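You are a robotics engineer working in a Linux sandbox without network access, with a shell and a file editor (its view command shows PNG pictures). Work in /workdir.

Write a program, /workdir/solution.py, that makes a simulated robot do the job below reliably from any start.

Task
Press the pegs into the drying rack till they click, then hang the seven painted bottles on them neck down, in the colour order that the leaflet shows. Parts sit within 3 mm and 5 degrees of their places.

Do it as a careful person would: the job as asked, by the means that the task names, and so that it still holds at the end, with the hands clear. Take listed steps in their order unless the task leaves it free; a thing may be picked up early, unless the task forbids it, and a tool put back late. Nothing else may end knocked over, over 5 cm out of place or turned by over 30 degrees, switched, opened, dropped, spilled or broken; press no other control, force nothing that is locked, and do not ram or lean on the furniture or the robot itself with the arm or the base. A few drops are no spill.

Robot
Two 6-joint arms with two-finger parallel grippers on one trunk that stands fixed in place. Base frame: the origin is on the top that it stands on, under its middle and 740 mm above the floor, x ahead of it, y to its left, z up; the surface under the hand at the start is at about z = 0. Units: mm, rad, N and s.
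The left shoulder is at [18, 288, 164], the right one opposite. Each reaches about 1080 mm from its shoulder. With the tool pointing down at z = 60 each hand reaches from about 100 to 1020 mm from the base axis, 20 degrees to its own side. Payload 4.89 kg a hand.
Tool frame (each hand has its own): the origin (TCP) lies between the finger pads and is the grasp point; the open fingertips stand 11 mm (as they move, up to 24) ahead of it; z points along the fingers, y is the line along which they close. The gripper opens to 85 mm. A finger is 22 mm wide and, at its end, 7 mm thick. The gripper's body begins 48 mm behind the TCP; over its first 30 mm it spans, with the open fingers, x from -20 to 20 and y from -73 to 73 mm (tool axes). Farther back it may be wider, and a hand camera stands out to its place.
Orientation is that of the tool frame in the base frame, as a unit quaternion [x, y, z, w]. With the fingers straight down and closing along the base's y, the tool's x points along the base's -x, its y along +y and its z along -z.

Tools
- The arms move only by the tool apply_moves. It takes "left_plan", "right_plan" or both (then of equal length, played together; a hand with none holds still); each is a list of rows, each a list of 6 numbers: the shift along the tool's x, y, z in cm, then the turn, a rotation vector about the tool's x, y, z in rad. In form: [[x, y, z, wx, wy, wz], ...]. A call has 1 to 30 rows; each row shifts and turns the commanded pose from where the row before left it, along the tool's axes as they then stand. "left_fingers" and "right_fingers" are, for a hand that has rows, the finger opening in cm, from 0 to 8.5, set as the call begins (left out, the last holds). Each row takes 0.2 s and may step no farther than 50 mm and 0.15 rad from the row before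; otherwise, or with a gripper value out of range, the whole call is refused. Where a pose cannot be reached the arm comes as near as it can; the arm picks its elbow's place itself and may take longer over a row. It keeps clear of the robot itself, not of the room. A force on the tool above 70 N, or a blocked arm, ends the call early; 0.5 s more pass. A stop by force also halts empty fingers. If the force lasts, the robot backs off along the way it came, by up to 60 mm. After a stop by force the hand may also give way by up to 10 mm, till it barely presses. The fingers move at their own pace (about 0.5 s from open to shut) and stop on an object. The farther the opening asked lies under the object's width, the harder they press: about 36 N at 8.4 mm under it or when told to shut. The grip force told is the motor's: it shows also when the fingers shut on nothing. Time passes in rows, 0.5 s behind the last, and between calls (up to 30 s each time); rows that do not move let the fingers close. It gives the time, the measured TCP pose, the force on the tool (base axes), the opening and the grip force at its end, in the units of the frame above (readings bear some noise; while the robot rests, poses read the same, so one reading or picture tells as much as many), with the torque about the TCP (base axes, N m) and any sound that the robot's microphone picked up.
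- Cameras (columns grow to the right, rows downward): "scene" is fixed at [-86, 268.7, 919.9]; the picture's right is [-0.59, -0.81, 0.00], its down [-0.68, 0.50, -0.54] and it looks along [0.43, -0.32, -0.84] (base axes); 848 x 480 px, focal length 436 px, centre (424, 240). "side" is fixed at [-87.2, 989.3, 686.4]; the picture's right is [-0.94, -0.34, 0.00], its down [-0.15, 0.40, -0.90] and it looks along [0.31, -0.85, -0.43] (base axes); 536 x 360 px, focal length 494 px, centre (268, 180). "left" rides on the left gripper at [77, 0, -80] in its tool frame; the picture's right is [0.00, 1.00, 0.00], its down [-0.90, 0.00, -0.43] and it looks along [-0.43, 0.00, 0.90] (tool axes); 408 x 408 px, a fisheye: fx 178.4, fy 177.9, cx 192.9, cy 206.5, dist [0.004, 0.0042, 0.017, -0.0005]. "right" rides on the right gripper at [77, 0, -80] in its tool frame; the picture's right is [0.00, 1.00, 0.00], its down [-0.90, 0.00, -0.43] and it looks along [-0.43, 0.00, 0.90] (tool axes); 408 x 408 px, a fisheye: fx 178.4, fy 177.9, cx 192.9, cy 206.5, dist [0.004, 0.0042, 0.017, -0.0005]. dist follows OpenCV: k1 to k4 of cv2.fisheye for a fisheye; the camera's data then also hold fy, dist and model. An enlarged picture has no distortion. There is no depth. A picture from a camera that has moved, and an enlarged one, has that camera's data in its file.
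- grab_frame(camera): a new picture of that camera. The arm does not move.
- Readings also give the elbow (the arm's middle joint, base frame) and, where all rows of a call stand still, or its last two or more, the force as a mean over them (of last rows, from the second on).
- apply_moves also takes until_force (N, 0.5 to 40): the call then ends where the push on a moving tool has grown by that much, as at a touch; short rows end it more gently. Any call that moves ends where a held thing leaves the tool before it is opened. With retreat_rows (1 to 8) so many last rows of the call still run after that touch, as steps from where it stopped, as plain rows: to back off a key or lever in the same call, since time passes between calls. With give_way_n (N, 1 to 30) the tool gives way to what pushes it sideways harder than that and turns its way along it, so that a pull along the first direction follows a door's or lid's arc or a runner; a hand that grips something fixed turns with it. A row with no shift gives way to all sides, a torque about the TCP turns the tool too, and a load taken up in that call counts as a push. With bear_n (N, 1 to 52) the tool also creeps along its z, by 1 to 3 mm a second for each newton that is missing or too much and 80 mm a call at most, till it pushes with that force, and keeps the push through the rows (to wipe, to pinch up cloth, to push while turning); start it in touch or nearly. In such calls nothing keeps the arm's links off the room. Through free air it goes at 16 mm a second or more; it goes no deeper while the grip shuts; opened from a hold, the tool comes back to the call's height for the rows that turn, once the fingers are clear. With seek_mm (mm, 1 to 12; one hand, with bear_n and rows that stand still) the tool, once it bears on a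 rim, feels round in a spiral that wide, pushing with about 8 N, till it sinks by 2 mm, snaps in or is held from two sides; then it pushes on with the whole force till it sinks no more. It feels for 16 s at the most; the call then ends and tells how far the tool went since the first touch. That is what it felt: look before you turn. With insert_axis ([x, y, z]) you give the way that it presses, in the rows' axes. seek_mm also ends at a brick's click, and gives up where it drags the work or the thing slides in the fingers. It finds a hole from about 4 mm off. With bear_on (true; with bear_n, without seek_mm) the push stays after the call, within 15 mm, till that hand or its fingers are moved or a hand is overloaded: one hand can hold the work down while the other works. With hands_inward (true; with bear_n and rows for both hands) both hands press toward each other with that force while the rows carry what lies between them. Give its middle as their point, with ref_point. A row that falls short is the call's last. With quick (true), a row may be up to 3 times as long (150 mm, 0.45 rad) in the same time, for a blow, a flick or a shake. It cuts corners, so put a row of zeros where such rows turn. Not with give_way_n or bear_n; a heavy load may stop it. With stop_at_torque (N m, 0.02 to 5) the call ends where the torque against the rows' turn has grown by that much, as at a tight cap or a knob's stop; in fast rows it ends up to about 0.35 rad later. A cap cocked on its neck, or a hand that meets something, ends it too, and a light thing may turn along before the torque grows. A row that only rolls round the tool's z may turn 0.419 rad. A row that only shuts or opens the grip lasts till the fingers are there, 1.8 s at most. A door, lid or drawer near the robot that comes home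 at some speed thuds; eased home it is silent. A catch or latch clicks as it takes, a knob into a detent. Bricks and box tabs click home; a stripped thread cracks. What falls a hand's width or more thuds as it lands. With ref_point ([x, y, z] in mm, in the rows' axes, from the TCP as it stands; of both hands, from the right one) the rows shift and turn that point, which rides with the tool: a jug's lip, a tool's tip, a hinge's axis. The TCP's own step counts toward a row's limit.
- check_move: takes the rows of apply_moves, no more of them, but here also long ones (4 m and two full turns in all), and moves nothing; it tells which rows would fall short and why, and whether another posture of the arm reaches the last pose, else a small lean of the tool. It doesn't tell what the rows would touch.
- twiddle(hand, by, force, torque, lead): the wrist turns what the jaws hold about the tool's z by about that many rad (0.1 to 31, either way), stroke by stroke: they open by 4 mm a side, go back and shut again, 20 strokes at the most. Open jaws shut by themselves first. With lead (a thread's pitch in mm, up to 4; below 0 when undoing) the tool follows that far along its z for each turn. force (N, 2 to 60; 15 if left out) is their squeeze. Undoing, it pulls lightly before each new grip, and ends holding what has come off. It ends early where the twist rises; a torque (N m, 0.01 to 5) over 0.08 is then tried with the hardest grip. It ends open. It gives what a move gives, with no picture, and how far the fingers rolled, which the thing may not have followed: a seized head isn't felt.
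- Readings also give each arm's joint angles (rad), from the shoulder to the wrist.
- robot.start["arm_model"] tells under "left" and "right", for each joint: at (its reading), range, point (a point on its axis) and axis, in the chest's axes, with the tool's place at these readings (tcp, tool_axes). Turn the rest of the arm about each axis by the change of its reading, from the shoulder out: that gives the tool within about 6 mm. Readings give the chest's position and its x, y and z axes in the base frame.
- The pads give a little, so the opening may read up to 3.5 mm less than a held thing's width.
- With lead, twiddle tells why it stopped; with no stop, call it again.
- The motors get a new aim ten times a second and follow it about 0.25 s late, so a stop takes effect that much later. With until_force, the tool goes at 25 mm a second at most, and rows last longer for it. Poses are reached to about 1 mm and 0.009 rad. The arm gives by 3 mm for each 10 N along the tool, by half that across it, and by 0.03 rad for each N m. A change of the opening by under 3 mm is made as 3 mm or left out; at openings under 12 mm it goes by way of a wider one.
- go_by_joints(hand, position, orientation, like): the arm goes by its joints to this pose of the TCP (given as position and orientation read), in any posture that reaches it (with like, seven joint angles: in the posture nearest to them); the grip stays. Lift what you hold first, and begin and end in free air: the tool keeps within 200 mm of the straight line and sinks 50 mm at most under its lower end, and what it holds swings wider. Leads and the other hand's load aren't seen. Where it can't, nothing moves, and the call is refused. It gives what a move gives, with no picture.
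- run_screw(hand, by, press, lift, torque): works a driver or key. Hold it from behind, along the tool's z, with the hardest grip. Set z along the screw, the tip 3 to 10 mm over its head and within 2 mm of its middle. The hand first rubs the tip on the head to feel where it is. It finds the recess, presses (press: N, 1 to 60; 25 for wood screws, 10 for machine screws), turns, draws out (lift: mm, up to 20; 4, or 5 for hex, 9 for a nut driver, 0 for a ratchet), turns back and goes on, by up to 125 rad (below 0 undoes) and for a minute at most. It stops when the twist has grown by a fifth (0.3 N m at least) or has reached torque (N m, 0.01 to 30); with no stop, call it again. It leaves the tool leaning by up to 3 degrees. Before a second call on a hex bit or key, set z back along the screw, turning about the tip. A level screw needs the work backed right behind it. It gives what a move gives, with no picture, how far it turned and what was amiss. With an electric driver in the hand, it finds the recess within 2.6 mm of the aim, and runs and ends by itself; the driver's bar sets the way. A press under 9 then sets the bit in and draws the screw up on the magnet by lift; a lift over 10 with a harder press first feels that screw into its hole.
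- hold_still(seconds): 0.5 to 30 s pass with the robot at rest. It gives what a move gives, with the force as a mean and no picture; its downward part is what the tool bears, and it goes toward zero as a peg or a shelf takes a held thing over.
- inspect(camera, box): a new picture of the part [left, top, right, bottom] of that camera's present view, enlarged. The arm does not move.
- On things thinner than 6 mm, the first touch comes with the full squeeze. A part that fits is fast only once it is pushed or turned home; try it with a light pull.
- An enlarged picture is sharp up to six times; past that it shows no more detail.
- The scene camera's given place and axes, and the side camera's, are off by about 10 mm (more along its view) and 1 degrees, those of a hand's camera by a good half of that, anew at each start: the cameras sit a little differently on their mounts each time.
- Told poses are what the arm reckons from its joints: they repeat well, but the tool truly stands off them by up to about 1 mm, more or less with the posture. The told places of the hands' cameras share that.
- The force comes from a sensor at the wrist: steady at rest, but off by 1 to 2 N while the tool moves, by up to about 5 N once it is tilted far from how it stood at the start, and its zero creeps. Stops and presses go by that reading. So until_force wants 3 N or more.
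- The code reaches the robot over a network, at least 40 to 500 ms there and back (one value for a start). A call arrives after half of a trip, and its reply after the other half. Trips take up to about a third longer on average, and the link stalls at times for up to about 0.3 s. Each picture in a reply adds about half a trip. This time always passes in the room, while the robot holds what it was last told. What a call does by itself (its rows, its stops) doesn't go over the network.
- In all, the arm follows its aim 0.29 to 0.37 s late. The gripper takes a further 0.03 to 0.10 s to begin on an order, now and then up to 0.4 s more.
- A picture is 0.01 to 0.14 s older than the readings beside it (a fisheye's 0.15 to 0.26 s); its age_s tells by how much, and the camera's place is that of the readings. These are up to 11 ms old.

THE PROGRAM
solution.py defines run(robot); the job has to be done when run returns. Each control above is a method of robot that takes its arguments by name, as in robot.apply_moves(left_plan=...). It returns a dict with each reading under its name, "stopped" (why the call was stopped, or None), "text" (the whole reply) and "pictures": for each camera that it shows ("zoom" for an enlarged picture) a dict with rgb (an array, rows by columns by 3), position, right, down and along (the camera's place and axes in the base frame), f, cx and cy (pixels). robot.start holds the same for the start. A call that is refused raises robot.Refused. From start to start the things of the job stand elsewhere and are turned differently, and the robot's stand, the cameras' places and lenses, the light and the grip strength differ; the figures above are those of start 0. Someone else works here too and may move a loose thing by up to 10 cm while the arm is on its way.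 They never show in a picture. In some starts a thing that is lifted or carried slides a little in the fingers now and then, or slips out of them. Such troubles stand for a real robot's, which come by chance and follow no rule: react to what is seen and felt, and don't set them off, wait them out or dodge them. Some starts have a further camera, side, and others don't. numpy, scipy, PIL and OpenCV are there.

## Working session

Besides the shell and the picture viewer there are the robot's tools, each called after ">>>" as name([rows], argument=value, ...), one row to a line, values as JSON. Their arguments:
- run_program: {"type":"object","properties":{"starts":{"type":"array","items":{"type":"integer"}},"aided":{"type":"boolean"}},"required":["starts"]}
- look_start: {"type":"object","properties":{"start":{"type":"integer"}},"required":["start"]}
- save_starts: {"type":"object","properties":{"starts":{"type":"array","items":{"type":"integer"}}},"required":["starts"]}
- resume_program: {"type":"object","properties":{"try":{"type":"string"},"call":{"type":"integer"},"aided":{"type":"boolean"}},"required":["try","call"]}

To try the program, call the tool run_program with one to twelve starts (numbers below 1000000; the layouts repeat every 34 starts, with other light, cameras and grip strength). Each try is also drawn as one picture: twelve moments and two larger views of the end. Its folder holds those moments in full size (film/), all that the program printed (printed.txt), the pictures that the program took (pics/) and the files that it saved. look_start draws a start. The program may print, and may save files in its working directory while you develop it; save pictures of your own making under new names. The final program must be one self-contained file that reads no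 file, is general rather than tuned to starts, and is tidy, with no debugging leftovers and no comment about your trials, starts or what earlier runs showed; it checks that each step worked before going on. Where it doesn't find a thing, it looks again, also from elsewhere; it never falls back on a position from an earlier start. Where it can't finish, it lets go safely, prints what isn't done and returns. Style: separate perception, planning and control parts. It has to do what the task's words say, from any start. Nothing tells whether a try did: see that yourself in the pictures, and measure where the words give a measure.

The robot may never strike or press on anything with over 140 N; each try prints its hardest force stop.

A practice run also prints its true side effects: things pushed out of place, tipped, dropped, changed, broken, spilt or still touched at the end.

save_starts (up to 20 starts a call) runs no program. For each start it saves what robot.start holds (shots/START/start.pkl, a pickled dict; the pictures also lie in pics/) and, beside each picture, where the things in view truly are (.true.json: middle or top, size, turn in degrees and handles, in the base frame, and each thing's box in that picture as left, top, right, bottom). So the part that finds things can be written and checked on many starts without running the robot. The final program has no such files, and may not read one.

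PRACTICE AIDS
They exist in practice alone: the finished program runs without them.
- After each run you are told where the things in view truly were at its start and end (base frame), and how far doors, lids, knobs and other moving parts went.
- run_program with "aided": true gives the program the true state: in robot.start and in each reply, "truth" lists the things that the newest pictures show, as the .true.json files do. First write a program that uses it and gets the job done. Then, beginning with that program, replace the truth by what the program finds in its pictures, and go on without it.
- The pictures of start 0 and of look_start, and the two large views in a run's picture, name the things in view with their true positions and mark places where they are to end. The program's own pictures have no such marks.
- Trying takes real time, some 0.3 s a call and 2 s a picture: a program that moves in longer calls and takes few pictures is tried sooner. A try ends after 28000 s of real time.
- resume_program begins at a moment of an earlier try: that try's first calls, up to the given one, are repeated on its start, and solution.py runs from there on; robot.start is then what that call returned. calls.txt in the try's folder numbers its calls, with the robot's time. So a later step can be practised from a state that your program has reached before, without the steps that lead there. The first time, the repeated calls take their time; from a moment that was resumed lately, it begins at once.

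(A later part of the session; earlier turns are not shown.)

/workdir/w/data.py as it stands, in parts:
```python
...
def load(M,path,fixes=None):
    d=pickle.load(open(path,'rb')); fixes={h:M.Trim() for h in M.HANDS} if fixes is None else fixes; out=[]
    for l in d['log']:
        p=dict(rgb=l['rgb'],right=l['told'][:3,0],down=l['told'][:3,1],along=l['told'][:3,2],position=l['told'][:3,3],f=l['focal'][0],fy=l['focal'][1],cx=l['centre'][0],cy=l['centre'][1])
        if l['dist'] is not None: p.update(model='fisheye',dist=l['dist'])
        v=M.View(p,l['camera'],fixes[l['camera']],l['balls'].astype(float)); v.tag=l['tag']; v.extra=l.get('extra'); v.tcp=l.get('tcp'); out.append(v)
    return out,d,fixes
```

>>> run_program(starts=[2074,2088,2071,2063,2066,2051,2059], aided=true)

```text
start 2074: the program ran to its end; ended at 1383 s after 775 calls; force stops 0; side effects: none; picture: runs/030_start2074/film.png
truly, at the start (base frame, mm): mini bottle middle [267.0, -40.0, 59.0], turned 2.0 degrees; mini bottle middle [228.0, -249.0, 59.0], turned -19.0 degrees; mini bottle middle [179.0, 8.0, 59.0], turned -117.0 degrees; mini bottle middle [225.0, -116.0, 59.0], turned 178.0 degrees; cordial bottle middle [484.0, -380.0, 24.0], turned -180.0 degrees; cordial bottle middle [351.0, 5.0, 74.0], turned 22.0 degrees; cordial bottle middle [354.0, -167.0, 74.0], turned -78.0 degrees; short peg middle [410.0, 1.0, 80.0], turned -90.0 degrees; short peg middle [410.0, -83.0, 80.0], turned -90.0 degrees; short peg middle [410.0, -125.0, 80.0], turned -90.0 degrees; short peg middle [410.0, -251.0, 80.0], turned -90.0 degrees; long peg middle [410.0, -41.0, 95.0], turned -90.0 degrees; long peg middle [410.0, -167.0, 95.0], turned -90.0 degrees; long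 peg middle [410.0, -209.0, 95.0], turned -90.0 degrees; drying rack leaflet middle [568.0, 133.0, 133.0], turned -89.0 degrees; bottle board middle [300.0, -125.0, 22.0], turned -90.0 degrees
truly, at the end (base frame, mm): mini bottle middle [267.0, -40.0, 59.0], turned 2.0 degrees; mini bottle middle [227.0, -249.0, 59.0], turned -19.0 degrees; mini bottle middle [179.0, 8.0, 59.0], turned -117.0 degrees; mini bottle middle [225.0, -116.0, 59.0], turned 178.0 degrees; cordial bottle middle [484.0, -380.0, 24.0], turned -180.0 degrees; cordial bottle middle [351.0, 5.0, 74.0], turned 22.0 degrees; cordial bottle middle [353.0, -167.0, 74.0], turned -78.0 degrees; short peg middle [194.0, 180.0, 75.0], turned -60.0 degrees; short peg middle [194.0, 110.0, 75.0], turned -60.0 degrees; short peg middle [270.0, 265.0, 95.0], turned -44.0 degrees; short peg middle [194.0, 320.0, 75.0], turned -60.0 degrees; long peg middle [266.0, 285.0, 90.0], turned -61.0 degrees; long peg middle [266.0, 215.0, 90.0], turned -45.0 degrees; long peg middle [266.0, 145.0, 90.0], turned -45.0 degrees; drying rack leaflet middle [568.0, 133.0, 133.0], turned -89.0 degrees; fingertip dauber middle [381.0, 375.0, 50.0], turned -90.0 degrees
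 hand missed the short peg: the fingers shut to 0 mm.
found [('short peg', [270.0, 265.0, 95.0], [-0.05, 0.16, 0.99])]
Setback: no part that is wanted next is in reach.
found [('short peg', [270.0, 265.0, 94.0], [-0.05, 0.16, 0.99])]
Setback: no part that is wanted next is in reach.
found [('short peg', [234.0, 484.0, 66.0], [0.29, -0.41, 0.87])]
Setback: the short peg is not seen in its place.
found [('short peg', [271.0, 265.0, 95.0], [-0.05, 0.16, 0.99])]
Setback: no part that is wanted next is in reach.
found [('short peg', [270.0, 266.0, 95.0], [-0.05, 0.16, 0.99])]
found [('short peg', [435.0, -121.0, 59.0], [0.01, -1.0, 0.02])]
Setback: the left hand missed the short peg: the fingers shut to 0 mm.
found [('short peg', [270.0, 265.0, 96.0], [-0.05, 0.16, 0.99])]
Setback: no part that is wanted next is in reach.
Stopping: there were too many setbacks in a row.
RESULT pegs 6
END 1382

start 2088: the program ran to its end; ended at 934 s after 531 calls; force stops 0; side effects: none; picture: runs/030_start2088/film.png
truly, at the start (base frame, mm): mini bottle middle [316.0, -636.0, 59.0], turned 125.0 degrees; mini bottle middle [226.0, -628.0, 59.0], turned 2.0 degrees; mini bottle middle [239.0, -407.0, 59.0], turned -135.0 degrees; mini bottle middle [389.0, -453.0, 59.0], turned -102.0 degrees; cordial bottle middle [360.0, -750.0, 65.0], turned 149.0 degrees; cordial bottle middle [314.0, -397.0, 74.0], turned -90.0 degrees; cordial bottle middle [391.0, -638.0, 74.0], turned -74.0 degrees; short peg middle [460.0, -399.0, 80.0], turned -90.0 degrees; short peg middle [460.0, -483.0, 80.0], turned -90.0 degrees; short peg middle [460.0, -525.0, 80.0], turned -90.0 degrees; short peg middle [460.0, -651.0, 80.0], turned -90.0 degrees; long peg middle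 [460.0, -441.0, 95.0], turned -90.0 degrees; long peg middle [460.0, -567.0, 95.0], turned -90.0 degrees; long peg middle [460.0, -609.0, 95.0], turned -90.0 degrees; fingertip dauber middle [432.0, -25.0, 50.0], turned -90.0 degrees; bottle board middle [350.0, -525.0, 22.0], turned -90.0 degrees
truly, at the end (base frame, mm): mini bottle middle [315.0, -636.0, 59.0], turned 125.0 degrees; mini bottle middle [225.0, -628.0, 59.0], turned 2.0 degrees; mini bottle middle [246.0, -220.0, 98.0], turned 60.0 degrees; mini bottle middle [387.0, -453.0, 59.0], turned -102.0 degrees; cordial bottle middle [360.0, -750.0, 65.0], turned 149.0 degrees; cordial bottle middle [312.0, -397.0, 74.0], turned -90.0 degrees; cordial bottle middle [390.0, -638.0, 74.0], turned -73.0 degrees; short peg middle [244.0, -80.0, 75.0], turned -29.0 degrees; short peg middle [244.0, -150.0, 75.0], turned -31.0 degrees; short peg middle [244.0, -290.0, 75.0], turned -154.0 degrees; short peg middle [244.0, -220.0, 75.0], turned -28.0 degrees; long peg middle [316.0, -185.0, 90.0], turned -45.0 degrees; long peg middle [316.0, -255.0, 90.0], turned -45.0 degrees; long peg middle [316.0, -115.0, 90.0], turned -20.0 degrees; drying rack middle [280.0, -185.0, 14.0], turned -90.0 degrees; fingertip dauber middle [432.0, -25.0, 50.0], turned -90.0 degrees
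dropped at [ 328. -269.  341.] 365
Setback: the short peg has left the right hand.
found []
found [('short peg', [351.0, -362.0, 21.0], [-0.25, -0.96, 0.1])]
found [('short peg', [350.0, -363.0, 16.0], [-0.23, -0.96, 0.16])]
RESULT pegs 7
END 934

start 2071: the program ran to its end; ended at 670 s after 368 calls; force stops 0; side effects: none; picture: runs/030_start2071/film.png
truly, at the start (base frame, mm): mini bottle middle [218.0, -453.0, 59.0], turned 6.0 degrees; mini bottle middle [284.0, -570.0, 59.0], turned -146.0 degrees; mini bottle middle [250.0, -302.0, 59.0], turned -90.0 degrees; mini bottle middle [254.0, -359.0, 59.0], turned 77.0 degrees; cordial bottle middle [402.0, -450.0, 74.0], turned 43.0 degrees; cordial bottle middle [354.0, -362.0, 74.0], turned 56.0 degrees; cordial bottle middle [369.0, -640.0, 65.0], turned 74.0 degrees; short peg middle [460.0, -299.0, 80.0], turned -90.0 degrees; short peg middle [460.0, -383.0, 80.0], turned -90.0 degrees; short peg middle [460.0, -425.0, 80.0], turned -90.0 degrees; short peg middle [460.0, -551.0, 80.0], turned -90.0 degrees; long peg middle [460.0, -341.0, 95.0], turned -90.0 degrees; long peg middle [460.0, -467.0, 95.0], turned -90.0 degrees; long peg middle [460.0, -509.0, 95.0], turned -90.0 degrees; drying rack leaflet middle [611.0, -140.0, 133.0], turned -91.0 degrees; fingertip dauber middle [432.0, 75.0, 50.0], turned -90.0 degrees
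truly, at the end (base frame, mm): mini bottle middle [219.0, -453.0, 59.0], turned 6.0 degrees; mini bottle middle [285.0, -570.0, 59.0], turned -146.0 degrees; mini bottle middle [250.0, -302.0, 59.0], turned -90.0 degrees; mini bottle middle [244.0, 19.0, 98.0], turned 87.0 degrees; cordial bottle middle [403.0, -450.0, 74.0], turned 43.0 degrees; cordial bottle middle [354.0, -362.0, 74.0], turned 56.0 degrees; cordial bottle middle [369.0, -640.0, 65.0], turned 74.0 degrees; short peg middle [244.0, 20.0, 75.0], turned -30.0 degrees; short peg middle [244.0, -190.0, 75.0], turned -137.0 degrees; short peg middle [244.0, -50.0, 75.0], turned -30.0 degrees; short peg middle [244.0, -120.0, 75.0], turned -20.0 degrees; long peg middle [316.0, -15.0, 90.0], turned -45.0 degrees; long peg middle [316.0, -85.0, 90.0], turned -30.0 degrees; long peg middle [316.0, -155.0, 90.0], turned -29.0 degrees; drying rack middle [280.0, -85.0, 14.0], turned -90.0 degrees; fingertip dauber middle [432.0, 75.0, 50.0], turned -90.0 degrees
dropped at [ 427. -245.  335.] 321
Setback: the short peg has left the right hand.
found [('short peg', [359.0, -295.0, 15.0], [1.0, -0.01, 0.01])]
RESULT pegs 7
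END 670

start 2063: the program ran to its end; ended at 826 s after 439 calls; force stops 0; side effects: none; picture: runs/030_start2063/film.png
truly, at the start (base frame, mm): mini bottle middle [276.0, -571.0, 59.0], turned -45.0 degrees; mini bottle middle [233.0, -680.0, 59.0], turned -80.0 degrees; mini bottle middle [229.0, -384.0, 59.0], turned 30.0 degrees; mini bottle middle [241.0, -463.0, 59.0], turned 12.0 degrees; cordial bottle middle [524.0, -710.0, 65.0], turned 40.0 degrees; cordial bottle middle [363.0, -394.0, 74.0], turned -134.0 degrees; cordial bottle middle [344.0, -679.0, 74.0], turned 130.0 degrees; short peg middle [460.0, -399.0, 80.0], turned -90.0 degrees; short peg middle [460.0, -483.0, 80.0], turned -90.0 degrees; short peg middle [460.0, -525.0, 80.0], turned -90.0 degrees; short peg middle [460.0, -651.0, 80.0], turned -90.0 degrees; long peg middle [460.0, -441.0, 95.0], turned -90.0 degrees; long peg middle [460.0, -567.0, 95.0], turned -90.0 degrees; long peg middle [460.0, -609.0, 95.0], turned -90.0 degrees; fingertip dauber middle [432.0, -25.0, 50.0], turned -90.0 degrees; drying rack leaflet middle [631.0, -257.0, 133.0], turned -91.0 degrees
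truly, at the end (base frame, mm): mini bottle middle [278.0, -571.0, 59.0], turned -46.0 degrees; mini bottle middle [235.0, -680.0, 59.0], turned -80.0 degrees; mini bottle middle [231.0, -384.0, 59.0], turned 30.0 degrees; mini bottle middle [244.0, -80.0, 98.0], turned 138.0 degrees; cordial bottle middle [524.0, -710.0, 65.0], turned 40.0 degrees; cordial bottle middle [365.0, -394.0, 74.0], turned -134.0 degrees; cordial bottle middle [346.0, -679.0, 74.0], turned 130.0 degrees; short peg middle [244.0, -80.0, 75.0], turned -30.0 degrees; short peg middle [244.0, -150.0, 75.0], turned -31.0 degrees; short peg middle [244.0, -289.0, 75.0], turned 13.0 degrees; short peg middle [244.0, -220.0, 75.0], turned -30.0 degrees; long peg middle [316.0, -185.0, 90.0], turned -45.0 degrees; long peg middle [316.0, -255.0, 90.0], turned -48.0 degrees; long peg middle [316.0, -115.0, 90.0], turned -20.0 degrees; drying rack middle [280.0, -185.0, 14.0], turned -90.0 degrees; fingertip dauber middle [432.0, -25.0, 50.0], turned -90.0 degrees
dropped at [ 384. -325.  344.] 388
Setback: the short peg has left the right hand.
found []
found [('short peg', [407.0, -451.0, 13.0], [0.11, 0.99, 0.01])]
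RESULT pegs 7
END 826

start 2066: the program ran to its end; ended at 835 s after 422 calls; force stops 0; side effects: none; picture: runs/030_start2066/film.png
truly, at the start (base frame, mm): mini bottle middle [287.0, -249.0, 59.0], turned -89.0 degrees; mini bottle middle [397.0, -80.0, 59.0], turned -152.0 degrees; mini bottle middle [253.0, -74.0, 59.0], turned 71.0 degrees; mini bottle middle [318.0, -315.0, 59.0], turned 151.0 degrees; cordial bottle middle [337.0, -440.0, 65.0], turned -119.0 degrees; cordial bottle middle [257.0, -157.0, 74.0], turned -165.0 degrees; cordial bottle middle [370.0, -238.0, 74.0], turned 8.0 degrees; short peg middle [460.0, -99.0, 80.0], turned -90.0 degrees; short peg middle [460.0, -183.0, 80.0], turned -90.0 degrees; short peg middle [460.0, -225.0, 80.0], turned -90.0 degrees; short peg middle [460.0, -351.0, 80.0], turned -90.0 degrees; long peg middle [460.0, -141.0, 95.0], turned -90.0 degrees; long peg middle [460.0, -267.0, 95.0], turned -90.0 degrees; long peg middle [460.0, -309.0, 95.0], turned -90.0 degrees; drying rack leaflet middle [622.0, 22.0, 133.0], turned -91.0 degrees; bottle board middle [350.0, -225.0, 22.0], turned -90.0 degrees
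truly, at the end (base frame, mm): mini bottle middle [287.0, -249.0, 59.0], turned -90.0 degrees; mini bottle middle [397.0, -80.0, 59.0], turned -152.0 degrees; mini bottle middle [253.0, -74.0, 59.0], turned 71.0 degrees; mini bottle middle [318.0, -315.0, 59.0], turned 151.0 degrees; cordial bottle middle [337.0, -440.0, 65.0], turned -119.0 degrees; cordial bottle middle [257.0, -157.0, 74.0], turned -165.0 degrees; cordial bottle middle [317.0, 186.0, 113.0], turned 162.0 degrees; short peg middle [244.0, 150.0, 75.0], turned -46.0 degrees; short peg middle [244.0, 80.0, 75.0], turned -43.0 degrees; short peg middle [244.0, 220.0, 75.0], turned -26.0 degrees; short peg middle [243.0, 10.0, 75.0], turned -28.0 degrees; long peg middle [316.0, 185.0, 90.0], turned -60.0 degrees; long peg middle [316.0, 115.0, 90.0], turned -44.0 degrees; long peg middle [316.0, 45.0, 90.0], turned -45.0 degrees; fingertip dauber middle [431.0, 275.0, 50.0], turned -90.0 degrees; drying rack middle [280.0, 115.0, 14.0], turned -90.0 degrees
dropped at [425.   7. 341.] 295
Setback: the short peg has left the right hand.
found []
found [('short peg', [445.0, -39.0, 68.0], [0.0, -0.01, 1.0])]
RESULT pegs 7
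END 835

start 2051: the program ran to its end; ended at 682 s after 366 calls; force stops 0; side effects: none; picture: runs/030_start2051/film.png
truly, at the start (base frame, mm): mini bottle middle [290.0, -191.0, 59.0], turned 82.0 degrees; mini bottle middle [288.0, -260.0, 59.0], turned 178.0 degrees; mini bottle middle [212.0, -1.0, 59.0], turned 116.0 degrees; mini bottle middle [331.0, -33.0, 59.0], turned 176.0 degrees; cordial bottle middle [420.0, -376.0, 65.0], turned -116.0 degrees; cordial bottle middle [216.0, -160.0, 74.0], turned -78.0 degrees; cordial bottle middle [527.0, -320.0, 65.0], turned -74.0 degrees; short peg middle [460.0, 1.0, 80.0], turned -90.0 degrees; short peg middle [460.0, -83.0, 80.0], turned -90.0 degrees; short peg middle [460.0, -125.0, 80.0], turned -90.0 degrees; short peg middle [460.0, -251.0, 80.0], turned -90.0 degrees; long peg middle [460.0, -41.0, 95.0], turned -90.0 degrees; long peg middle [460.0, -167.0, 95.0], turned -90.0 degrees; long peg middle [460.0, -209.0, 95.0], turned -90.0 degrees; drying rack leaflet middle [615.0, 162.0, 133.0], turned -92.0 degrees; bottle board middle [350.0, -125.0, 22.0], turned -90.0 degrees
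truly, at the end (base frame, mm): mini bottle middle [290.0, -191.0, 59.0], turned 82.0 degrees; mini bottle middle [288.0, -260.0, 59.0], turned 178.0 degrees; mini bottle middle [212.0, -1.0, 59.0], turned 116.0 degrees; mini bottle middle [331.0, -33.0, 59.0], turned 176.0 degrees; cordial bottle middle [420.0, -376.0, 65.0], turned -116.0 degrees; cordial bottle middle [216.0, -160.0, 74.0], turned -78.0 degrees; cordial bottle middle [315.0, 285.0, 113.0], turned -105.0 degrees; short peg middle [244.0, 250.0, 75.0], turned -61.0 degrees; short peg middle [244.0, 180.0, 75.0], turned -61.0 degrees; short peg middle [244.0, 110.0, 75.0], turned -62.0 degrees; short peg middle [243.0, 320.0, 75.0], turned -7.0 degrees; long peg middle [316.0, 285.0, 90.0], turned -60.0 degrees; long peg middle [316.0, 215.0, 90.0], turned -45.0 degrees; long peg middle [316.0, 145.0, 90.0], turned -46.0 degrees; fingertip dauber middle [431.0, 375.0, 50.0], turned -90.0 degrees; drying rack middle [280.0, 215.0, 14.0], turned -90.0 degrees
dropped at [381. 194. 362.] 436
Setback: the short peg has left the right hand.
found [('short peg', [407.0, 40.0, 12.0], [0.04, -0.99, 0.13])]
RESULT pegs 7
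END 682

start 2059: the program ran to its end; ended at 1264 s after 734 calls; force stops 1, the hardest at 70 N; side effects: none; picture: runs/030_start2059/film.png
truly, at the start (base frame, mm): mini bottle middle [250.0, -66.0, 59.0], turned -90.0 degrees; mini bottle middle [142.0, -270.0, 20.0], turned -89.0 degrees; mini bottle middle [217.0, 101.0, 59.0], turned -53.0 degrees; mini bottle middle [280.0, 19.0, 59.0], turned -176.0 degrees; cordial bottle middle [396.0, -132.0, 74.0], turned -169.0 degrees; cordial bottle middle [407.0, 58.0, 74.0], turned 120.0 degrees; cordial bottle middle [460.0, -238.0, 65.0], turned -114.0 degrees; short peg middle [460.0, 101.0, 80.0], turned -90.0 degrees; short peg middle [460.0, 17.0, 80.0], turned -90.0 degrees; short peg middle [460.0, -25.0, 80.0], turned -90.0 degrees; short peg middle [460.0, -151.0, 80.0], turned -90.0 degrees; long peg middle [460.0, 59.0, 95.0], turned -90.0 degrees; long peg middle [460.0, -67.0, 95.0], turned -90.0 degrees; long peg middle [460.0, -109.0, 95.0], turned -90.0 degrees; drying rack leaflet middle [605.0, 150.0, 133.0], turned -90.0 degrees; fingertip dauber middle [432.0, 475.0, 50.0], turned -90.0 degrees
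truly, at the end (base frame, mm): mini bottle middle [250.0, -66.0, 59.0], turned -90.0 degrees; mini bottle middle [142.0, -270.0, 20.0], turned -89.0 degrees; mini bottle middle [217.0, 101.0, 59.0], turned -53.0 degrees; mini bottle middle [277.0, 20.0, 59.0], turned -175.0 degrees; cordial bottle middle [316.0, 386.0, 113.0], turned 33.0 degrees; cordial bottle middle [407.0, 58.0, 74.0], turned 120.0 degrees; cordial bottle middle [460.0, -238.0, 65.0], turned -114.0 degrees; short peg middle [244.0, 210.0, 75.0], turned -75.0 degrees; short peg middle [244.0, 420.0, 75.0], turned -120.0 degrees; short peg middle [244.0, 350.0, 75.0], turned -59.0 degrees; short peg middle [244.0, 280.0, 75.0], turned -138.0 degrees; long peg middle [316.0, 385.0, 90.0], turned -45.0 degrees; long peg middle [316.0, 315.0, 90.0], turned -48.0 degrees; long peg middle [316.0, 245.0, 90.0], turned -60.0 degrees; fingertip dauber middle [432.0, 475.0, 50.0], turned -90.0 degrees; drying rack middle [280.0, 315.0, 14.0], turned -90.0 degrees
dropped at [407.  96. 354.] 414
Setback: the short peg has left the right hand.
found [('short peg', [304.0, -48.0, 16.0], [-0.03, -1.0, 0.02])]
found [('short peg', [304.0, -49.0, 15.0], [-0.02, -1.0, 0.06])]
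Trying again: the right hand missed the short peg: the fingers shut to 0 mm.
Trying again: the right hand missed the short peg: the fingers shut to 0 mm.
Trying again: the right hand missed the short peg: the fingers shut to 0 mm.
Trying again: the right hand missed the short peg: the fingers shut to 0 mm.
Setback: the short peg does not get to its place.
Setback: the short peg is not seen in its place.
found [('short peg', [299.0, -49.0, 15.0], [-0.03, -1.0, 0.05])]
Setback: the left hand missed the short peg: the fingers shut to 0 mm.
found [('short peg', [297.0, -48.0, 16.0], [0.08, 1.0, 0.0])]
RESULT pegs 7
END 1264
```

```bash
cd /workdir; sed -n '/dropped at/,$p' runs/030_start2059/out.txt | cut -c1-200 | head -60; echo; sed -n '/dropped at/,$p' runs/030_start2074/out.txt | cut -c1-220 | head -24
```

```text
dropped at [407.  96. 354.] 414
Setback: the short peg has left the right hand.
427 rack_move c0.95/2.6 [280.8 314.6  29.1] by [ 0.4  0.1 -0.1]
0 stray 24 [('short peg', [519.0, 216.0, 57.0], np.float64(0.41)), ('short peg', [306.0, -53.0, 9.0], np.float64(0.32)), ('short peg', [209.0, 388.0, 11.0], np.float64(0.26)), ('short peg', [208.0, 31
0 stray 3 []
0 stray 3 [('short peg', [304.0, -46.0, 16.0], np.float64(0.21))]
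0 stray 3 [('short peg', [88.0, 324.0, 10.0], np.float64(0.07))]
found [('short peg', [304.0, -48.0, 16.0], [-0.03, -1.0, 0.02])]
0 stray 24 [('short peg', [304.0, -48.0, 19.0], np.float64(0.39)), ('short peg', [461.0, 31.0, 102.0], np.float64(0.27)), ('short peg', [471.0, -63.0, 75.0], np.float64(0.21)), ('short peg', [427.0, -
0 stray 3 [('short peg', [304.0, -47.0, 15.0], np.float64(0.28))]
found [('short peg', [304.0, -49.0, 15.0], [-0.02, -1.0, 0.06])]
601 search ['black', 'pink', 'black', 'pink', 'white', 'blue', 'pink'] missing [] [('short peg', [304.0, -49.0, 15.0], 'L'), ('pink cordial bottle', [407.0, 57.0, 74.0], ''), ('black cordial bottle', 
601 next_errand ==== 5 short peg [304. -49.  15.] left 45 [1. 0. 0.] > right [ 0.  0. -1.]
622 confirm c0.83/1.0 [ 0.2 -1.2 -0.1] err [ 0.  -1.7  1.2] tilt 86.6/90
628 feel short [-0.4  0.4 11.8] F [-1.1 -0.2  1.5] rot [ 3.2  2.7 -7.9]
632 fit_load 1 c0.28/0.9 foot [-0.1  0.   0. ] end [-0.1  0.   0. ] err [  6.2  -1.3 214.2] tilt 93.8/90
646 fit_load 2 c0.16/1.7 foot [-0.1 -0.1  0.1] end [-0.1 -0.2  0.3] err [ 56.   30.1 254.9] tilt 19.6/0
Trying again: the right hand missed the short peg: the fingers shut to 0 mm.
688 rack_move c0.97/2.6 [280.7 315.6  29.3] by [-0.1  1.   0.2]
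710 fit_load 2 c0.18/1.7 foot [ 0.2  0.2 -1. ] end [ 0.2  0.5 -1. ] err [ 55.8 -87.8 254.9] tilt 8.8/0
Trying again: the right hand missed the short peg: the fingers shut to 0 mm.
754 rack_move c0.95/2.7 [280.7 315.4  29.6] by [-0.  -0.2  0.3]
778 fit_load 2 c0.19/1.7 foot [ 0.1  0.2 -0.9] end [ 0.1  0.5 -1.1] err [ 56.6 -88.  255.6] tilt 8.8/0
Trying again: the right hand missed the short peg: the fingers shut to 0 mm.
822 rack_move c0.94/2.7 [280.5 315.   29.8] by [-0.1 -0.3  0.2]
845 fit_load 2 c0.18/1.7 foot [ 0.2  0.5 -0. ] end [ 0.2  0.9 -0.2] err [ 55.7 -88.8 255.7] tilt 8.7/0
Trying again: the right hand missed the short peg: the fingers shut to 0 mm.
889 rack_move c0.95/2.7 [280.6 315.2  29.9] by [0.1 0.1 0.1]
Setback: the short peg does not get to its place.
906 feel short [-0.1  1.3  9.3] F [-1.1  0.1  2. ] rot [-1.4  1.8  4.1]
910 set_down done
910 next_errand ==== 5 short peg [160.  20.   6.] left 45 [-1.  0.  0.] > right [ 0.  0. -1.]
Setback: the short peg is not seen in its place.
932 rack_move c0.94/2.4 [279.9 313.1  30.1] by [-0.7 -2.1  0.2]
0 stray 24 [('short peg', [299.0, -48.0, 21.0], np.float64(0.4)), ('short peg', [603.0, -122.0, 52.0], np.float64(0.18)), ('short peg', [297.0, -182.0, 90.0], np.float64(0.14)), ('short peg', [527.0, 
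0 stray 3 [('short peg', [299.0, -47.0, 15.0], np.float64(0.27)), ('short peg', [325.0, -161.0, 61.0], np.float64(0.14))]
0 stray 3 [('short peg', [507.0, -67.0, 51.0], np.float64(0.3)), ('short peg', [501.0, -124.0, 38.0], np.float64(0.09))]
0 stray 3 [('short peg', [253.0, -170.0, 92.0], np.float64(0.11))]
found [('short peg', [299.0, -49.0, 15.0], [-0.03, -1.0, 0.05])]
1025 search ['black', 'pink', 'black', 'pink', 'white', 'blue', 'pink'] missing [] [('short peg', [299.0, -49.0, 15.0], 'L'), ('pink cordial bottle', [407.0, 57.0, 74.0], ''), ('black cordial bottle',
1025 next_errand ==== 5 short peg [299. -49.  15.] left 45 [-1.  0.  0.] > right [ 0.  0. -1.]
1039 confirm c0.79/1.0 [-0.2  0.4 -0. ] err [ 0.1 -0.7  0.7] tilt 87.1/90
1045 feel short [-0.4 -0.2 12.6] F [-0.9  0.3  1.2] rot [-0.2 -0.9  0.5]
Setback: the left hand missed the short peg: the fingers shut to 0 mm.
1066 rack_move c0.96/2.3 [280.4 313.8  30. ] by [ 0.5  0.7 -0.1]
0 stray 24 [('short peg', [298.0, -47.0, 9.0], np.float64(0.4)), ('short peg', [465.0, 26.0, 85.0], np.float64(0.37)), ('short peg', [475.0, -27.0, 64.0], np.float64(0.28)), ('short peg', [269.0, 674.
0 stray 3 [('short peg', [297.0, -48.0, 17.0], np.float64(0.36))]
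found [('short peg', [297.0, -48.0, 16.0], [0.08, 1.0, 0.0])]
1121 search ['black', 'pink', 'black', 'pink', 'white', 'blue', 'pink'] missing [] [('short peg', [297.0, -48.0, 16.0], 'L'), ('pink cordial bottle', [408.0, 57.0, 74.0], ''), ('black cordial bottle',
1121 next_errand ==== 5 short peg [297. -48.  16.] left 45 [-1.  0.  0.] > right [ 0.  0. -1.]
1139 confirm c0.84/1.0 [-0.1 -1.   0.1] err [ 0.3 -0.9  2.3] tilt 89.9/90
1145 feel short [-0.4 -0.1  8.2] F [-0.9  0.5  0.9] rot [-1.2  1.2  5.3]
1149 fit_load 1 c0.88/0.9 foot [-0.3  0.3 -0. ] end [-0.2 -0.1  0.2] err [ 0.2 -0.9  2. ] tilt 90.2/90
1158 fit_load 2 c0.69/2.0 foot [-2.5 -0.5  2.8] end [-2.5 -0.2  3.2] err [ 3.1 -0.4  1.6] tilt 61.4/61
1181 fit_load 1 c0.74/0.8 foot [-0.1 -0.5  2.9] end [-0.2 -0.5  2.9] err [0.5 0.9 0.5] tilt 0.2/0
1181 sight_place (None,) c0.68/1.0 [ 0.7 -1.5  0. ]
1185 weigh -1.1
1196 feel short [-0.4  0.   8.3] F [-0.7  0.9  0.8] rot [-0. -0. -0.]
1199 press True z 141.3 F [-0.7  1.2 33.2]
1201 next_errand ==== 0 black cordial bottle [ 397. -132.   74.] right 121 [ 0.  0. -1.] > left [0. 0. 1.]

dropped at [211. 308. 339.] 376
Setback: the short peg has left the right hand.
396 rack_move c0.94/2.8 [228.8 215.5  28.4] by [-0.8 -0.   0.5]
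0 stray 24 [('short peg', [383.0, -233.0, 54.0], np.float64(0.34)), ('short peg', [379.0, -121.0, 69.0], np.float64(0.3)), ('short peg', [383.0, -60.0, 57.0], np.float64(0.29)), ('short peg', [480.0, 169.0, 51.0], np.flo
0 stray 3 [('short peg', [440.0, -216.0, 43.0], np.float64(0.13))]
0 stray 3 [('short peg', [438.0, -111.0, 68.0], np.float64(0.33))]
0 stray 3 []
found [('short peg', [438.0, -109.0, 68.0], [0.0, 1.0, 0.01])]
522 search ['black', 'pink', 'black', 'pink', 'white', 'blue', 'pink'] missing [] [('short peg', [438.0, -109.0, 68.0], 'L'), ('black cordial bottle', [483.0, -379.0, 24.0], 'L'), ('pink cordial bottle', [351.0, 5.0, 74.
522 next_errand ==== 3 short peg [ 410. -250.   80.] right 113 [ 0.  0. -1.] > right [ 0.  0. -1.]
526 confirm c0.85/1.0 [-1.4 -0.6  0.3] err [-0.8  0.2 -0.2] tilt 0.1/0
551 fit_load 1 c0.76/0.9 foot [-0.5 -0.4  0.5] end [ 0.2 -0.3  0.5] err [-1.1  0.4 -0.1] tilt 0.2/0
551 sight_place (None,) c0.79/1.0 [-0.4  0.3 -0. ]
556 weigh -0.5
559 feel short [0.1 0.5 3.7] F [0.2 0.1 1.7] rot [1.1 3.3 0. ]
568 feel short [-0.3  0.5  9.1] F [-0.2  0.3  0.8] rot [-2.  6. -0.]
571 press True z 141.2 F [-0.2 -0.2 33.1]
573 next_errand ==== 4 short peg [ 438. -109.   68.] left 45 [1. 0. 0.] > right [ 0.  0. -1.]
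586 confirm c0.55/1.0 [ 0.7 -0.   0. ] err [ 244.3 -218.7   -7.2] tilt 89.6/0
Setback: the left hand missed the short peg: the fingers shut to 0 mm.
614 rack_move c0.93/2.4 [230.1 215.7  28.7] by [1.3 0.2 0.2]
0 stray 24 [('short peg', [271.0, 265.0, 97.0], np.float64(0.55)), ('short peg', [381.0, -269.0, 71.0], np.float64(0.29)), ('short peg', [403.0, -664.0, 65.0], np.float64(0.15)), ('short peg', [378.0, 330.0, 74.0], np.fl
0 stray 3 [('short peg', [271.0, 265.0, 92.0], np.float64(0.52)), ('short peg', [223.0, 422.0, 30.0], np.float64(0.06))]
found [('short peg', [270.0, 265.0, 95.0], [-0.05, 0.16, 0.99])]
```

```bash
cd /workdir; awk '($2>618 && $2<634) || ($2>1036 && $2<1052) || ($2>1136 && $2<1151)' runs/030_start2059/calls.txt | awk '{printf "%s %s %s %.1f\n",$1,$2,$4,$2-p; p=$2}'; grep press runs/030_start2059/out.txt; python - <<'E'
import pickle,cv2,numpy as np
L=pickle.load(open('/workdir/runs/030_start2059/log.pkl','rb'))['log']
S=[l for l in L if 621<l['time']<647]
print([(round(l['time']),l['tag'],l['camera'],l['gap']) for l in S])
cv2.imwrite('/workdir/w/v_2059.png',np.hstack([l['rgb'][...,::-1] for l in S[:4]]))
E
```

```text
378 620.1 check_move 620.1
379 622.4 apply_moves 2.3
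380 622.5 grab_frame 0.1
381 622.7 inspect 0.2
382 624.4 apply_moves 1.7
383 628.2 apply_moves 3.8
384 629.1 apply_moves 0.9
385 632.0 apply_moves 2.9
386 632.1 inspect 0.1
387 633.1 check_move 1.0
602 1038.8 apply_moves 405.7
603 1038.9 grab_frame 0.1
604 1039.0 inspect 0.1
605 1040.7 apply_moves 1.7
606 1044.6 apply_moves 3.9
607 1046.5 apply_moves 1.9
608 1048.5 apply_moves 2.0
609 1050.4 apply_moves 1.9
668 1138.9 apply_moves 88.5
669 1139.0 grab_frame 0.1
670 1139.1 inspect 0.1
671 1140.8 apply_moves 1.7
672 1145.0 apply_moves 4.2
673 1146.5 apply_moves 1.5
674 1149.4 apply_moves 2.9
675 1149.5 inspect 0.1
676 1150.0 check_move 0.5
144 press True z 172.0 F [ 0.4  0.5 35.3]
187 press True z 172.1 F [ 0.2  0.6 35.7]
253 press True z 171.6 F [ 0.  -0.2 34. ]
297 press True z 141.6 F [ 0.3  0.6 34.3]
345 press True z 141.4 F [-0.2  0.4 31.9]
388 press True z 141.6 F [-0.3  0.8 33.1]
1199 press True z 141.3 F [-0.7  1.2 33.2]
[(622, 'confirm', 'left', 27.9), (622, 'confirm', 'left', 27.9), (632, 'load', 'left', 8.1), (646, 'load', 'left', 8.1), (646, 'load', 'right', 27.9)]
```

View /workdir/w/v_2059.png

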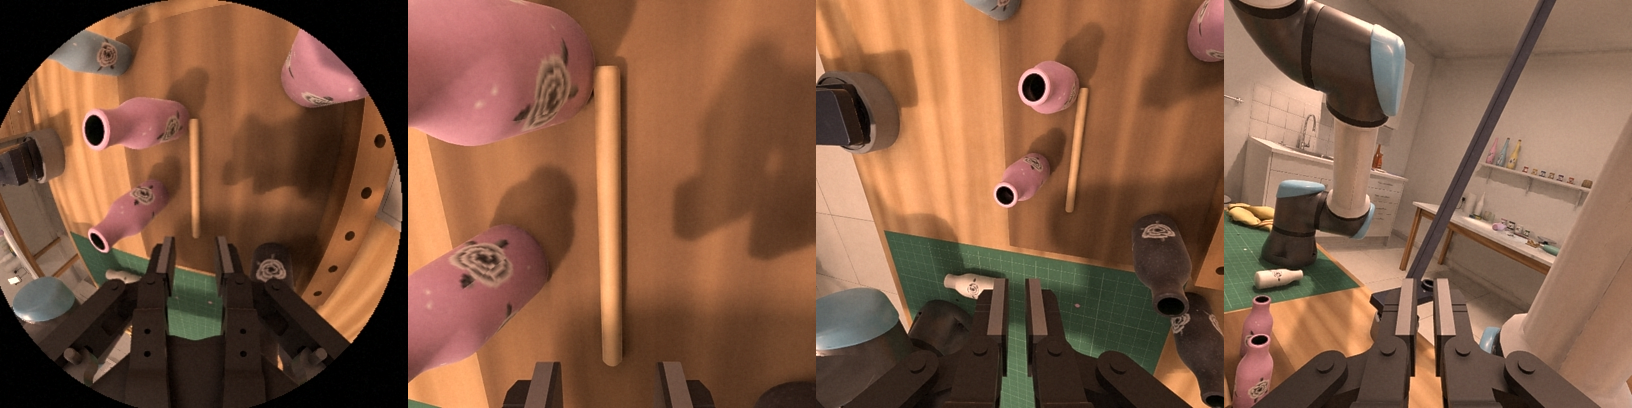

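```bash
cd /workdir; cp w/solution_027.py solution.py; cat w/mk.sh; grep -n "def close_on" -A32 src/h_handler.py; wc -l src/*.py
```

```text
#!/bin/sh
cd /workdir; cat src/*.py "$@" > solution.py
12:    def close_on(self, hand, pose, part, width, beyond=0.0):
13-        """Feel forward to the pose or so far beyond it, shut the fingers and make sure that they hold the part."""
14-        rig, start = self.rig, self.rig.aim[hand]
15-        stopped = rig.feel(hand, backed_off(pose, -beyond), self.TOUCH)
16-        opening, short = rig.gap(hand), norm(rig.pose(hand)[:3, 3] - pose[:3, 3])
17-        if not stopped or short < 4 + beyond:
18-            if -5 < rig.set_gap(hand, 0) - width < 5:
19-                return
20-            stopped = f"the fingers shut to {rig.gap(hand):.0f} mm"
21-            rig.set_gap(hand, opening)
22-        rig.slide(hand, start, rest=0)
23-        raise Moved(f"the {hand} hand missed the {part}: {stopped}")
24-
25-    def let_go(self, hand, play):
26-        """Open the fingers by that much each and back the hand off."""
27-        rig = self.rig
28-        rig.load[hand] = None
29-        rig.set_gap(hand, rig.gap(hand) + 2 * play + 1)
30-        self.mover.check(rig.slide(hand, backed_off(rig.aim[hand], BACK_OFF), 160))
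31-
32-    def take(self, part, reach):
33-        """Look at a loose part once more from just above it, grip it and lift it."""
34-        rig, hand, load = self.rig, reach.hand, reach.grip.load
35-        self.mover.go(hand, reach.clear, np.linspace(rig.arms[hand].joints(reach.pose), reach.raised, 4), reach.opening, load)
36-        seen = self.scout.confirm(hand, part)
37-        pose = nearest_holding_pose(reach.pose, part.moved(np.linalg.inv(reach.pose)), seen)
38-        self.mover.check(rig.slide(hand, backed_off(pose, BACK_OFF - 15), gap=reach.opening, rest=0))
39-        try:
40-            self.close_on(hand, pose, part, reach.grip.width, 8 * part.fallen_peg)
41-        except Moved:
42-            if part.fallen_peg:
43-                tips = backed_off(pose, -fingertip_reach(reach.opening))
44-                self.bench.snags.append((tips, np.array([4, reach.opening / 2 + 7, 12])))
    86 src/a_head.py
   162 src/b_parts.py
   119 src/c1_view.py
    87 src/c2_rack.py
   199 src/c3_outline.py
   362 src/c4_find.py
   342 src/d1_plan.py
   244 src/d2_grips.py
    42 src/d3_choice.py
   197 src/e_control.py
   133 src/f_mover.py
   243 src/g_scout.py
   219 src/h_handler.py
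   158 src/j_job.py
  2593 total
```

```bash
cd /workdir; cat src/h_handler.py
```

```text
class Handler:
    """The steps of the work, each with a check that it has worked."""

    TOUCH, PRESS = 6.0, 50.0
    SIGHTING, PROUD = 46.0, 6.0

    def __init__(self, rig, mover, scout, bench):
        self.rig, self.mover, self.scout, self.bench = rig, mover, scout, bench

    def close_on(self, hand, pose, part, width, beyond=0.0):
        """Feel forward to the pose or so far beyond it, shut the fingers and make sure that they hold the part."""
        rig, start = self.rig, self.rig.aim[hand]
        stopped = rig.feel(hand, backed_off(pose, -beyond), self.TOUCH)
        opening, short = rig.gap(hand), norm(rig.pose(hand)[:3, 3] - pose[:3, 3])
        if not stopped or short < 4 + beyond:
            if -5 < rig.set_gap(hand, 0) - width < 5:
                return
            stopped = f"the fingers shut to {rig.gap(hand):.0f} mm"
            rig.set_gap(hand, opening)
        rig.slide(hand, start, rest=0)
        raise Moved(f"the {hand} hand missed the {part}: {stopped}")

    def let_go(self, hand, play):
        """Open the fingers by that much each and back the hand off."""
        rig = self.rig
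        rig.load[hand] = None
        rig.set_gap(hand, rig.gap(hand) + 2 * play + 1)
        self.mover.check(rig.slide(hand, backed_off(rig.aim[hand], BACK_OFF), 160))

    def take(self, part, reach):
        """Look at a loose part once more from just above it, grip it and lift it."""
        rig, hand, load = self.rig, reach.hand, reach.grip.load
        self.mover.go(hand, reach.clear, np.linspace(rig.arms[hand].joints(reach.pose), reach.raised, 4), reach.opening, load)
        seen = self.scout.confirm(hand, part)
        pose = nearest_holding_pose(reach.pose, part.moved(np.linalg.inv(reach.pose)), seen)
        self.mover.check(rig.slide(hand, backed_off(pose, BACK_OFF - 15), gap=reach.opening, rest=0))
        try:
            self.close_on(hand, pose, part, reach.grip.width, 8 * part.fallen_peg)
        except Moved:
            if part.fallen_peg:
                tips = backed_off(pose, -fingertip_reach(reach.opening))
                self.bench.snags.append((tips, np.array([4, reach.opening / 2 + 7, 12])))
            raise
        self.bench.loose.remove(part)
        rig.load[hand] = replace(load, colour=part.colour)
        self.mover.check(rig.slide(hand, shifted(rig.aim[hand], reach.lift), 150))
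        if part.lying:
            self.scout.measure_load(hand)

    def roll_free(self, bottle):
        """Roll a bottle that lies where no grip has room a little way into the open, if a hand can."""
        rig, mover, room = self.rig, self.mover, self.mover.room().without(bottle)
        options = [(hand, *way) for hand in HANDS for way in rolling_strokes(rig.arms[hand], bottle, room)]
        if options:
            hand, _, clear, start, stroke = min(options, key=lambda option: option[1])
            mover.go(hand, clear, [rig.arms[hand].joints(start)], gap=0)
            start = shifted(start, self.scout.confirm(hand, bottle).middle - bottle.middle)
            mover.check(rig.slide(hand, backed_off(start, 15), gap=0, rest=0))
            if not rig.feel(hand, start, self.TOUCH):
                rig.feel(hand, shifted(start, stroke), 12)
            mover.check(rig.slide(hand, backed_off(rig.aim[hand], BACK_OFF), 60))

    def pass_on(self, giver, grip, bound_for):
        """Give the load to the other hand, which takes it with that grip and is then bound for that posture."""
        rig, mover, taker = self.rig, self.mover, other_hand(giver)
        opening = grip.width + 2 * PASSING_PLAY
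        found = meetings(rig.bulk(giver), rig.load[giver], Bulk(rig.arms[taker], opening), grip,
                         (rig.joints(giver), bound_for), mover.room())
        for meeting in itertools.islice(found, 4):
            mover.go(giver, meeting.giving, [meeting.leaving])
            if mover.travel(taker, meeting.clear, [meeting.taking], opening):
                break
            rig.arms[taker].failed.append(meeting.clear)
        else:
            raise Blocked("the hands find no place to meet")
        self.scout.measure_load(giver, helper=taker)
        part = rig.held(giver)
        pose = nearest_holding_pose(rig.arms[taker].pose(meeting.taking), grip.load, part)
        mover.check(rig.slide(taker, backed_off(pose, BACK_OFF - 15), gap=opening, rest=0))
        self.close_on(taker, pose, part, grip.width)
        rig.load[taker] = replace(grip.load, colour=part.colour)
        self.let_go(giver, 10)

    def carry_to(self, hand, goal, plays):
        """Carry the load to high above the goal, in a posture from which the hand can go straight down to it."""
        rig, mover = self.rig, self.mover
        height = np.clip(-dot(rig.load[hand].foot, rig.load[hand].axis), 10, goal.shape.length - 10)
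        options = reaches(hand, rig.arms[hand], goal, [Grip(rig.load[hand], height, 0)], plays, mover.room())
        if not options:
            raise Blocked(f"the {hand} hand has no room to put the {goal} in its place")
        reach = min(options, key=lambda reach: reach.cost + 0.15 * travel(rig.joints(hand), reach.raised))
        mover.go(hand, reach.raised, [rig.arms[hand].joints(reach.pose)])

    def line_up(self, hand, index, goal, entry):
        """Bring the load to just over the entry's height, in line with its place as one camera sees both: the hand's
        own or, where the load is in its way, the other hand's. Returns the pose that has the load at its goal."""
        rig, mover, helper = self.rig, self.mover, None
        self.carry_to(hand, goal, MOUNTING_PLAYS)
        if self.scout.sees_end_on(hand):
            helper = self.scout.post_helper(hand)
            self.carry_to(hand, goal, MOUNTING_PLAYS)
        rise, off = entry - min(goal.foot[2], goal.end[2]), np.zeros(3)
        for _ in range(4):
            over = replace(goal, foot=goal.foot + off + (rise + self.SIGHTING) * Z)
            mover.check(rig.slide(hand, nearest_holding_pose(rig.aim[hand], rig.load[hand], over), rest=2))
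            self.scout.measure_load(hand, helper)
            off = self.scout.sight_place(hand, index, helper)
            held = rig.held(hand)
            if max(norm((point - goal.foot - off)[:2]) for point in (held.foot, held.end)) < 2.5:
                break
        seat = nearest_holding_pose(rig.aim[hand], rig.load[hand], replace(goal, foot=goal.foot + off))
        mover.check(rig.slide(hand, shifted(seat, (rise + 10) * Z), rest=0))
        return seat

    def withdraw(self, hand, hover):
        """Take a load that has not gone in straight up to the height of that pose."""
        rig = self.rig
        self.mover.check(rig.slide(hand, shifted(rig.aim[hand], -rig.height_over(hand, hover) * Z), rest=0))

    def stick_in(self, hand, seat):
        """Lower a peg into the hole under it, and tell whether it went in. Where it lands on the rim, try just beside."""
        rig, hover, weight = self.rig, self.rig.aim[hand], self.rig.weigh(hand)
        for aside in [0 * X, *(2.2 * heading(np.radians([0, 180, 60, 240, 120, 300])))]:
            if aside.any():
                self.mover.check(rig.slide(hand, shifted(seat, aside + rig.height_over(hand, seat) * Z), rest=0))
            rig.feel(hand, shifted(seat, aside), 8, step=2.5)
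            self.mover.check()
            if rig.height_over(hand, seat) < HOLE_DEPTH - 6:
                return True
            # A peg that has slid in the fingers also stops early, but then the hole holds it back.
            stop = rig.aim[hand]
            self.mover.check(rig.slide(hand, shifted(stop, 5 * Z), 25, rest=0))
            if rig.weigh(hand) > weight + 1.5:
                rig.feel(hand, stop, 12)
                return True
        self.withdraw(hand, hover)
        return False

    def plant_peg(self, hand, index):
        """Stick the held peg into a hole of the rack, deep enough to stand there."""
        goal = self.bench.seated_peg(index)
        if not self.stick_in(hand, self.line_up(hand, index, goal, RACK_SIZE[2])):
            raise Trouble(f"the {goal} does not go into its hole")
        self.bench.pegs[index] = replace(goal, foot=goal.foot + self.PROUD * Z)
        self.let_go(hand, 4)

    def press_peg(self, index):
        """Press a peg that stands in its hole home with the shut fingertips."""
        rig, mover, peg, goal = self.rig, self.mover, self.bench.pegs[index], self.bench.seated_peg(index)
        options = [(cost + travel(rig.joints(hand), q), hand, q) for hand in HANDS
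                   for cost, q in press_postures(rig.arms[hand], peg, rig.aim[hand][:3, 0], mover.room().without(peg))]
        if not options:
            raise Blocked(f"no hand has room to press the {peg}")
        _, hand, q = min(options, key=lambda option: option[0])
        mover.go(hand, q, gap=0)
        over, tips = rig.arms[hand].pose(q), fingertip_reach(0)
        for seconds, silent in ((1.6, 0.5), (3.0, 2.0)):
            mover.check(rig.slide(hand, backed_off(over, 8 - PRESS_HOVER), gap=0, rest=0))
            if not rig.feel(hand, backed_off(over, -PRESS_HOVER - self.PROUD - 6), 4):
                mover.check(rig.slide(hand, over))
                del self.bench.pegs[index]
                self.bench.doubtful.add(index)
                raise Moved(f"the {peg} is not felt in its hole")
            clicked = rig.press(hand, self.PRESS, seconds)
            proud = place(rig.pose(hand), tips * Z)[2] - goal.end[2]
            mover.check(rig.slide(hand, over))
            if -6 < proud < (2.0 if clicked else silent):
                self.bench.pegs[index] = goal
                return self.bench.clicked.add(index)
        raise Trouble(f"the {peg} does not click home")

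    def hang_bottle(self, hand, index):
        """Lower the held bottle over a peg till the peg bears it, and let go."""
        rig, goal = self.rig, self.bench.hung_bottle(index)
        seat = self.line_up(hand, index, goal, self.bench.pegs[index].end[2])
        hover = rig.aim[hand]
        touched = rig.feel(hand, shifted(seat, -8 * Z), 4, step=5)
        self.mover.check()
        if not touched or rig.height_over(hand, seat) > 10:
            self.withdraw(hand, hover)
            raise Trouble(f"the {goal} does not go over its peg")
        self.bench.bottles[index] = goal
        self.let_go(hand, 4)

    def rests(self, hand):
        """Where the load could be put down as it hangs in the hand: in a free slot of the holder, or on a clear spot of
        the table."""
        bench, load, room = self.bench, self.rig.load[hand], self.mover.room()
        slots = [slot for slot in bench.slots if load.shape in PEGS and not load.lying and room.distance(slot[None] + 100 * Z) > 10]
        spots = level_grid(40, 0.0).reshape(-1, 3)
        spots = spots[(spots[:, 0] > 150) & (spots[:, 0] < 400) & (spots[:, 1] < bench.rack[1, 3])]
        spots = spots[replace(room, floor=-100).distance(spots + 20 * Z) > 75]
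        axes = heading(np.arange(4) * np.pi / 2) if load.lying else [-np.sign(load.axis[2]) * Z]
        height = load.shape.radius if load.lying else load.shape.length / 2
        for spot in slots + sorted(spots, key=lambda spot: norm(spot - self.rig.held(hand).middle))[:30]:
            for axis in axes:
                yield replace(load, foot=spot + height * Z - load.shape.length / 2 * axis, axis=axis)

    def set_down(self, hand):
        """Put the load down safely and let go."""
        rig, mover, load = self.rig, self.mover, self.rig.load[hand]
        for goal in self.rests(hand):
            try:
                self.carry_to(hand, goal, MOUNTING_PLAYS)
            except Blocked:
                continue
            seat = nearest_holding_pose(rig.aim[hand], load, goal)
            mover.check(rig.slide(hand, shifted(seat, 60 * Z), rest=0))
            if load.shape in PEGS and not load.lying:
                if not self.stick_in(hand, seat):
                    continue
            else:
                rig.feel(hand, shifted(seat, -8 * Z), 4)
                mover.check()
            self.bench.loose.append(rig.held(hand))
            return self.let_go(hand, 6)
        raise Blocked(f"there is no clear spot for the {load}")
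```

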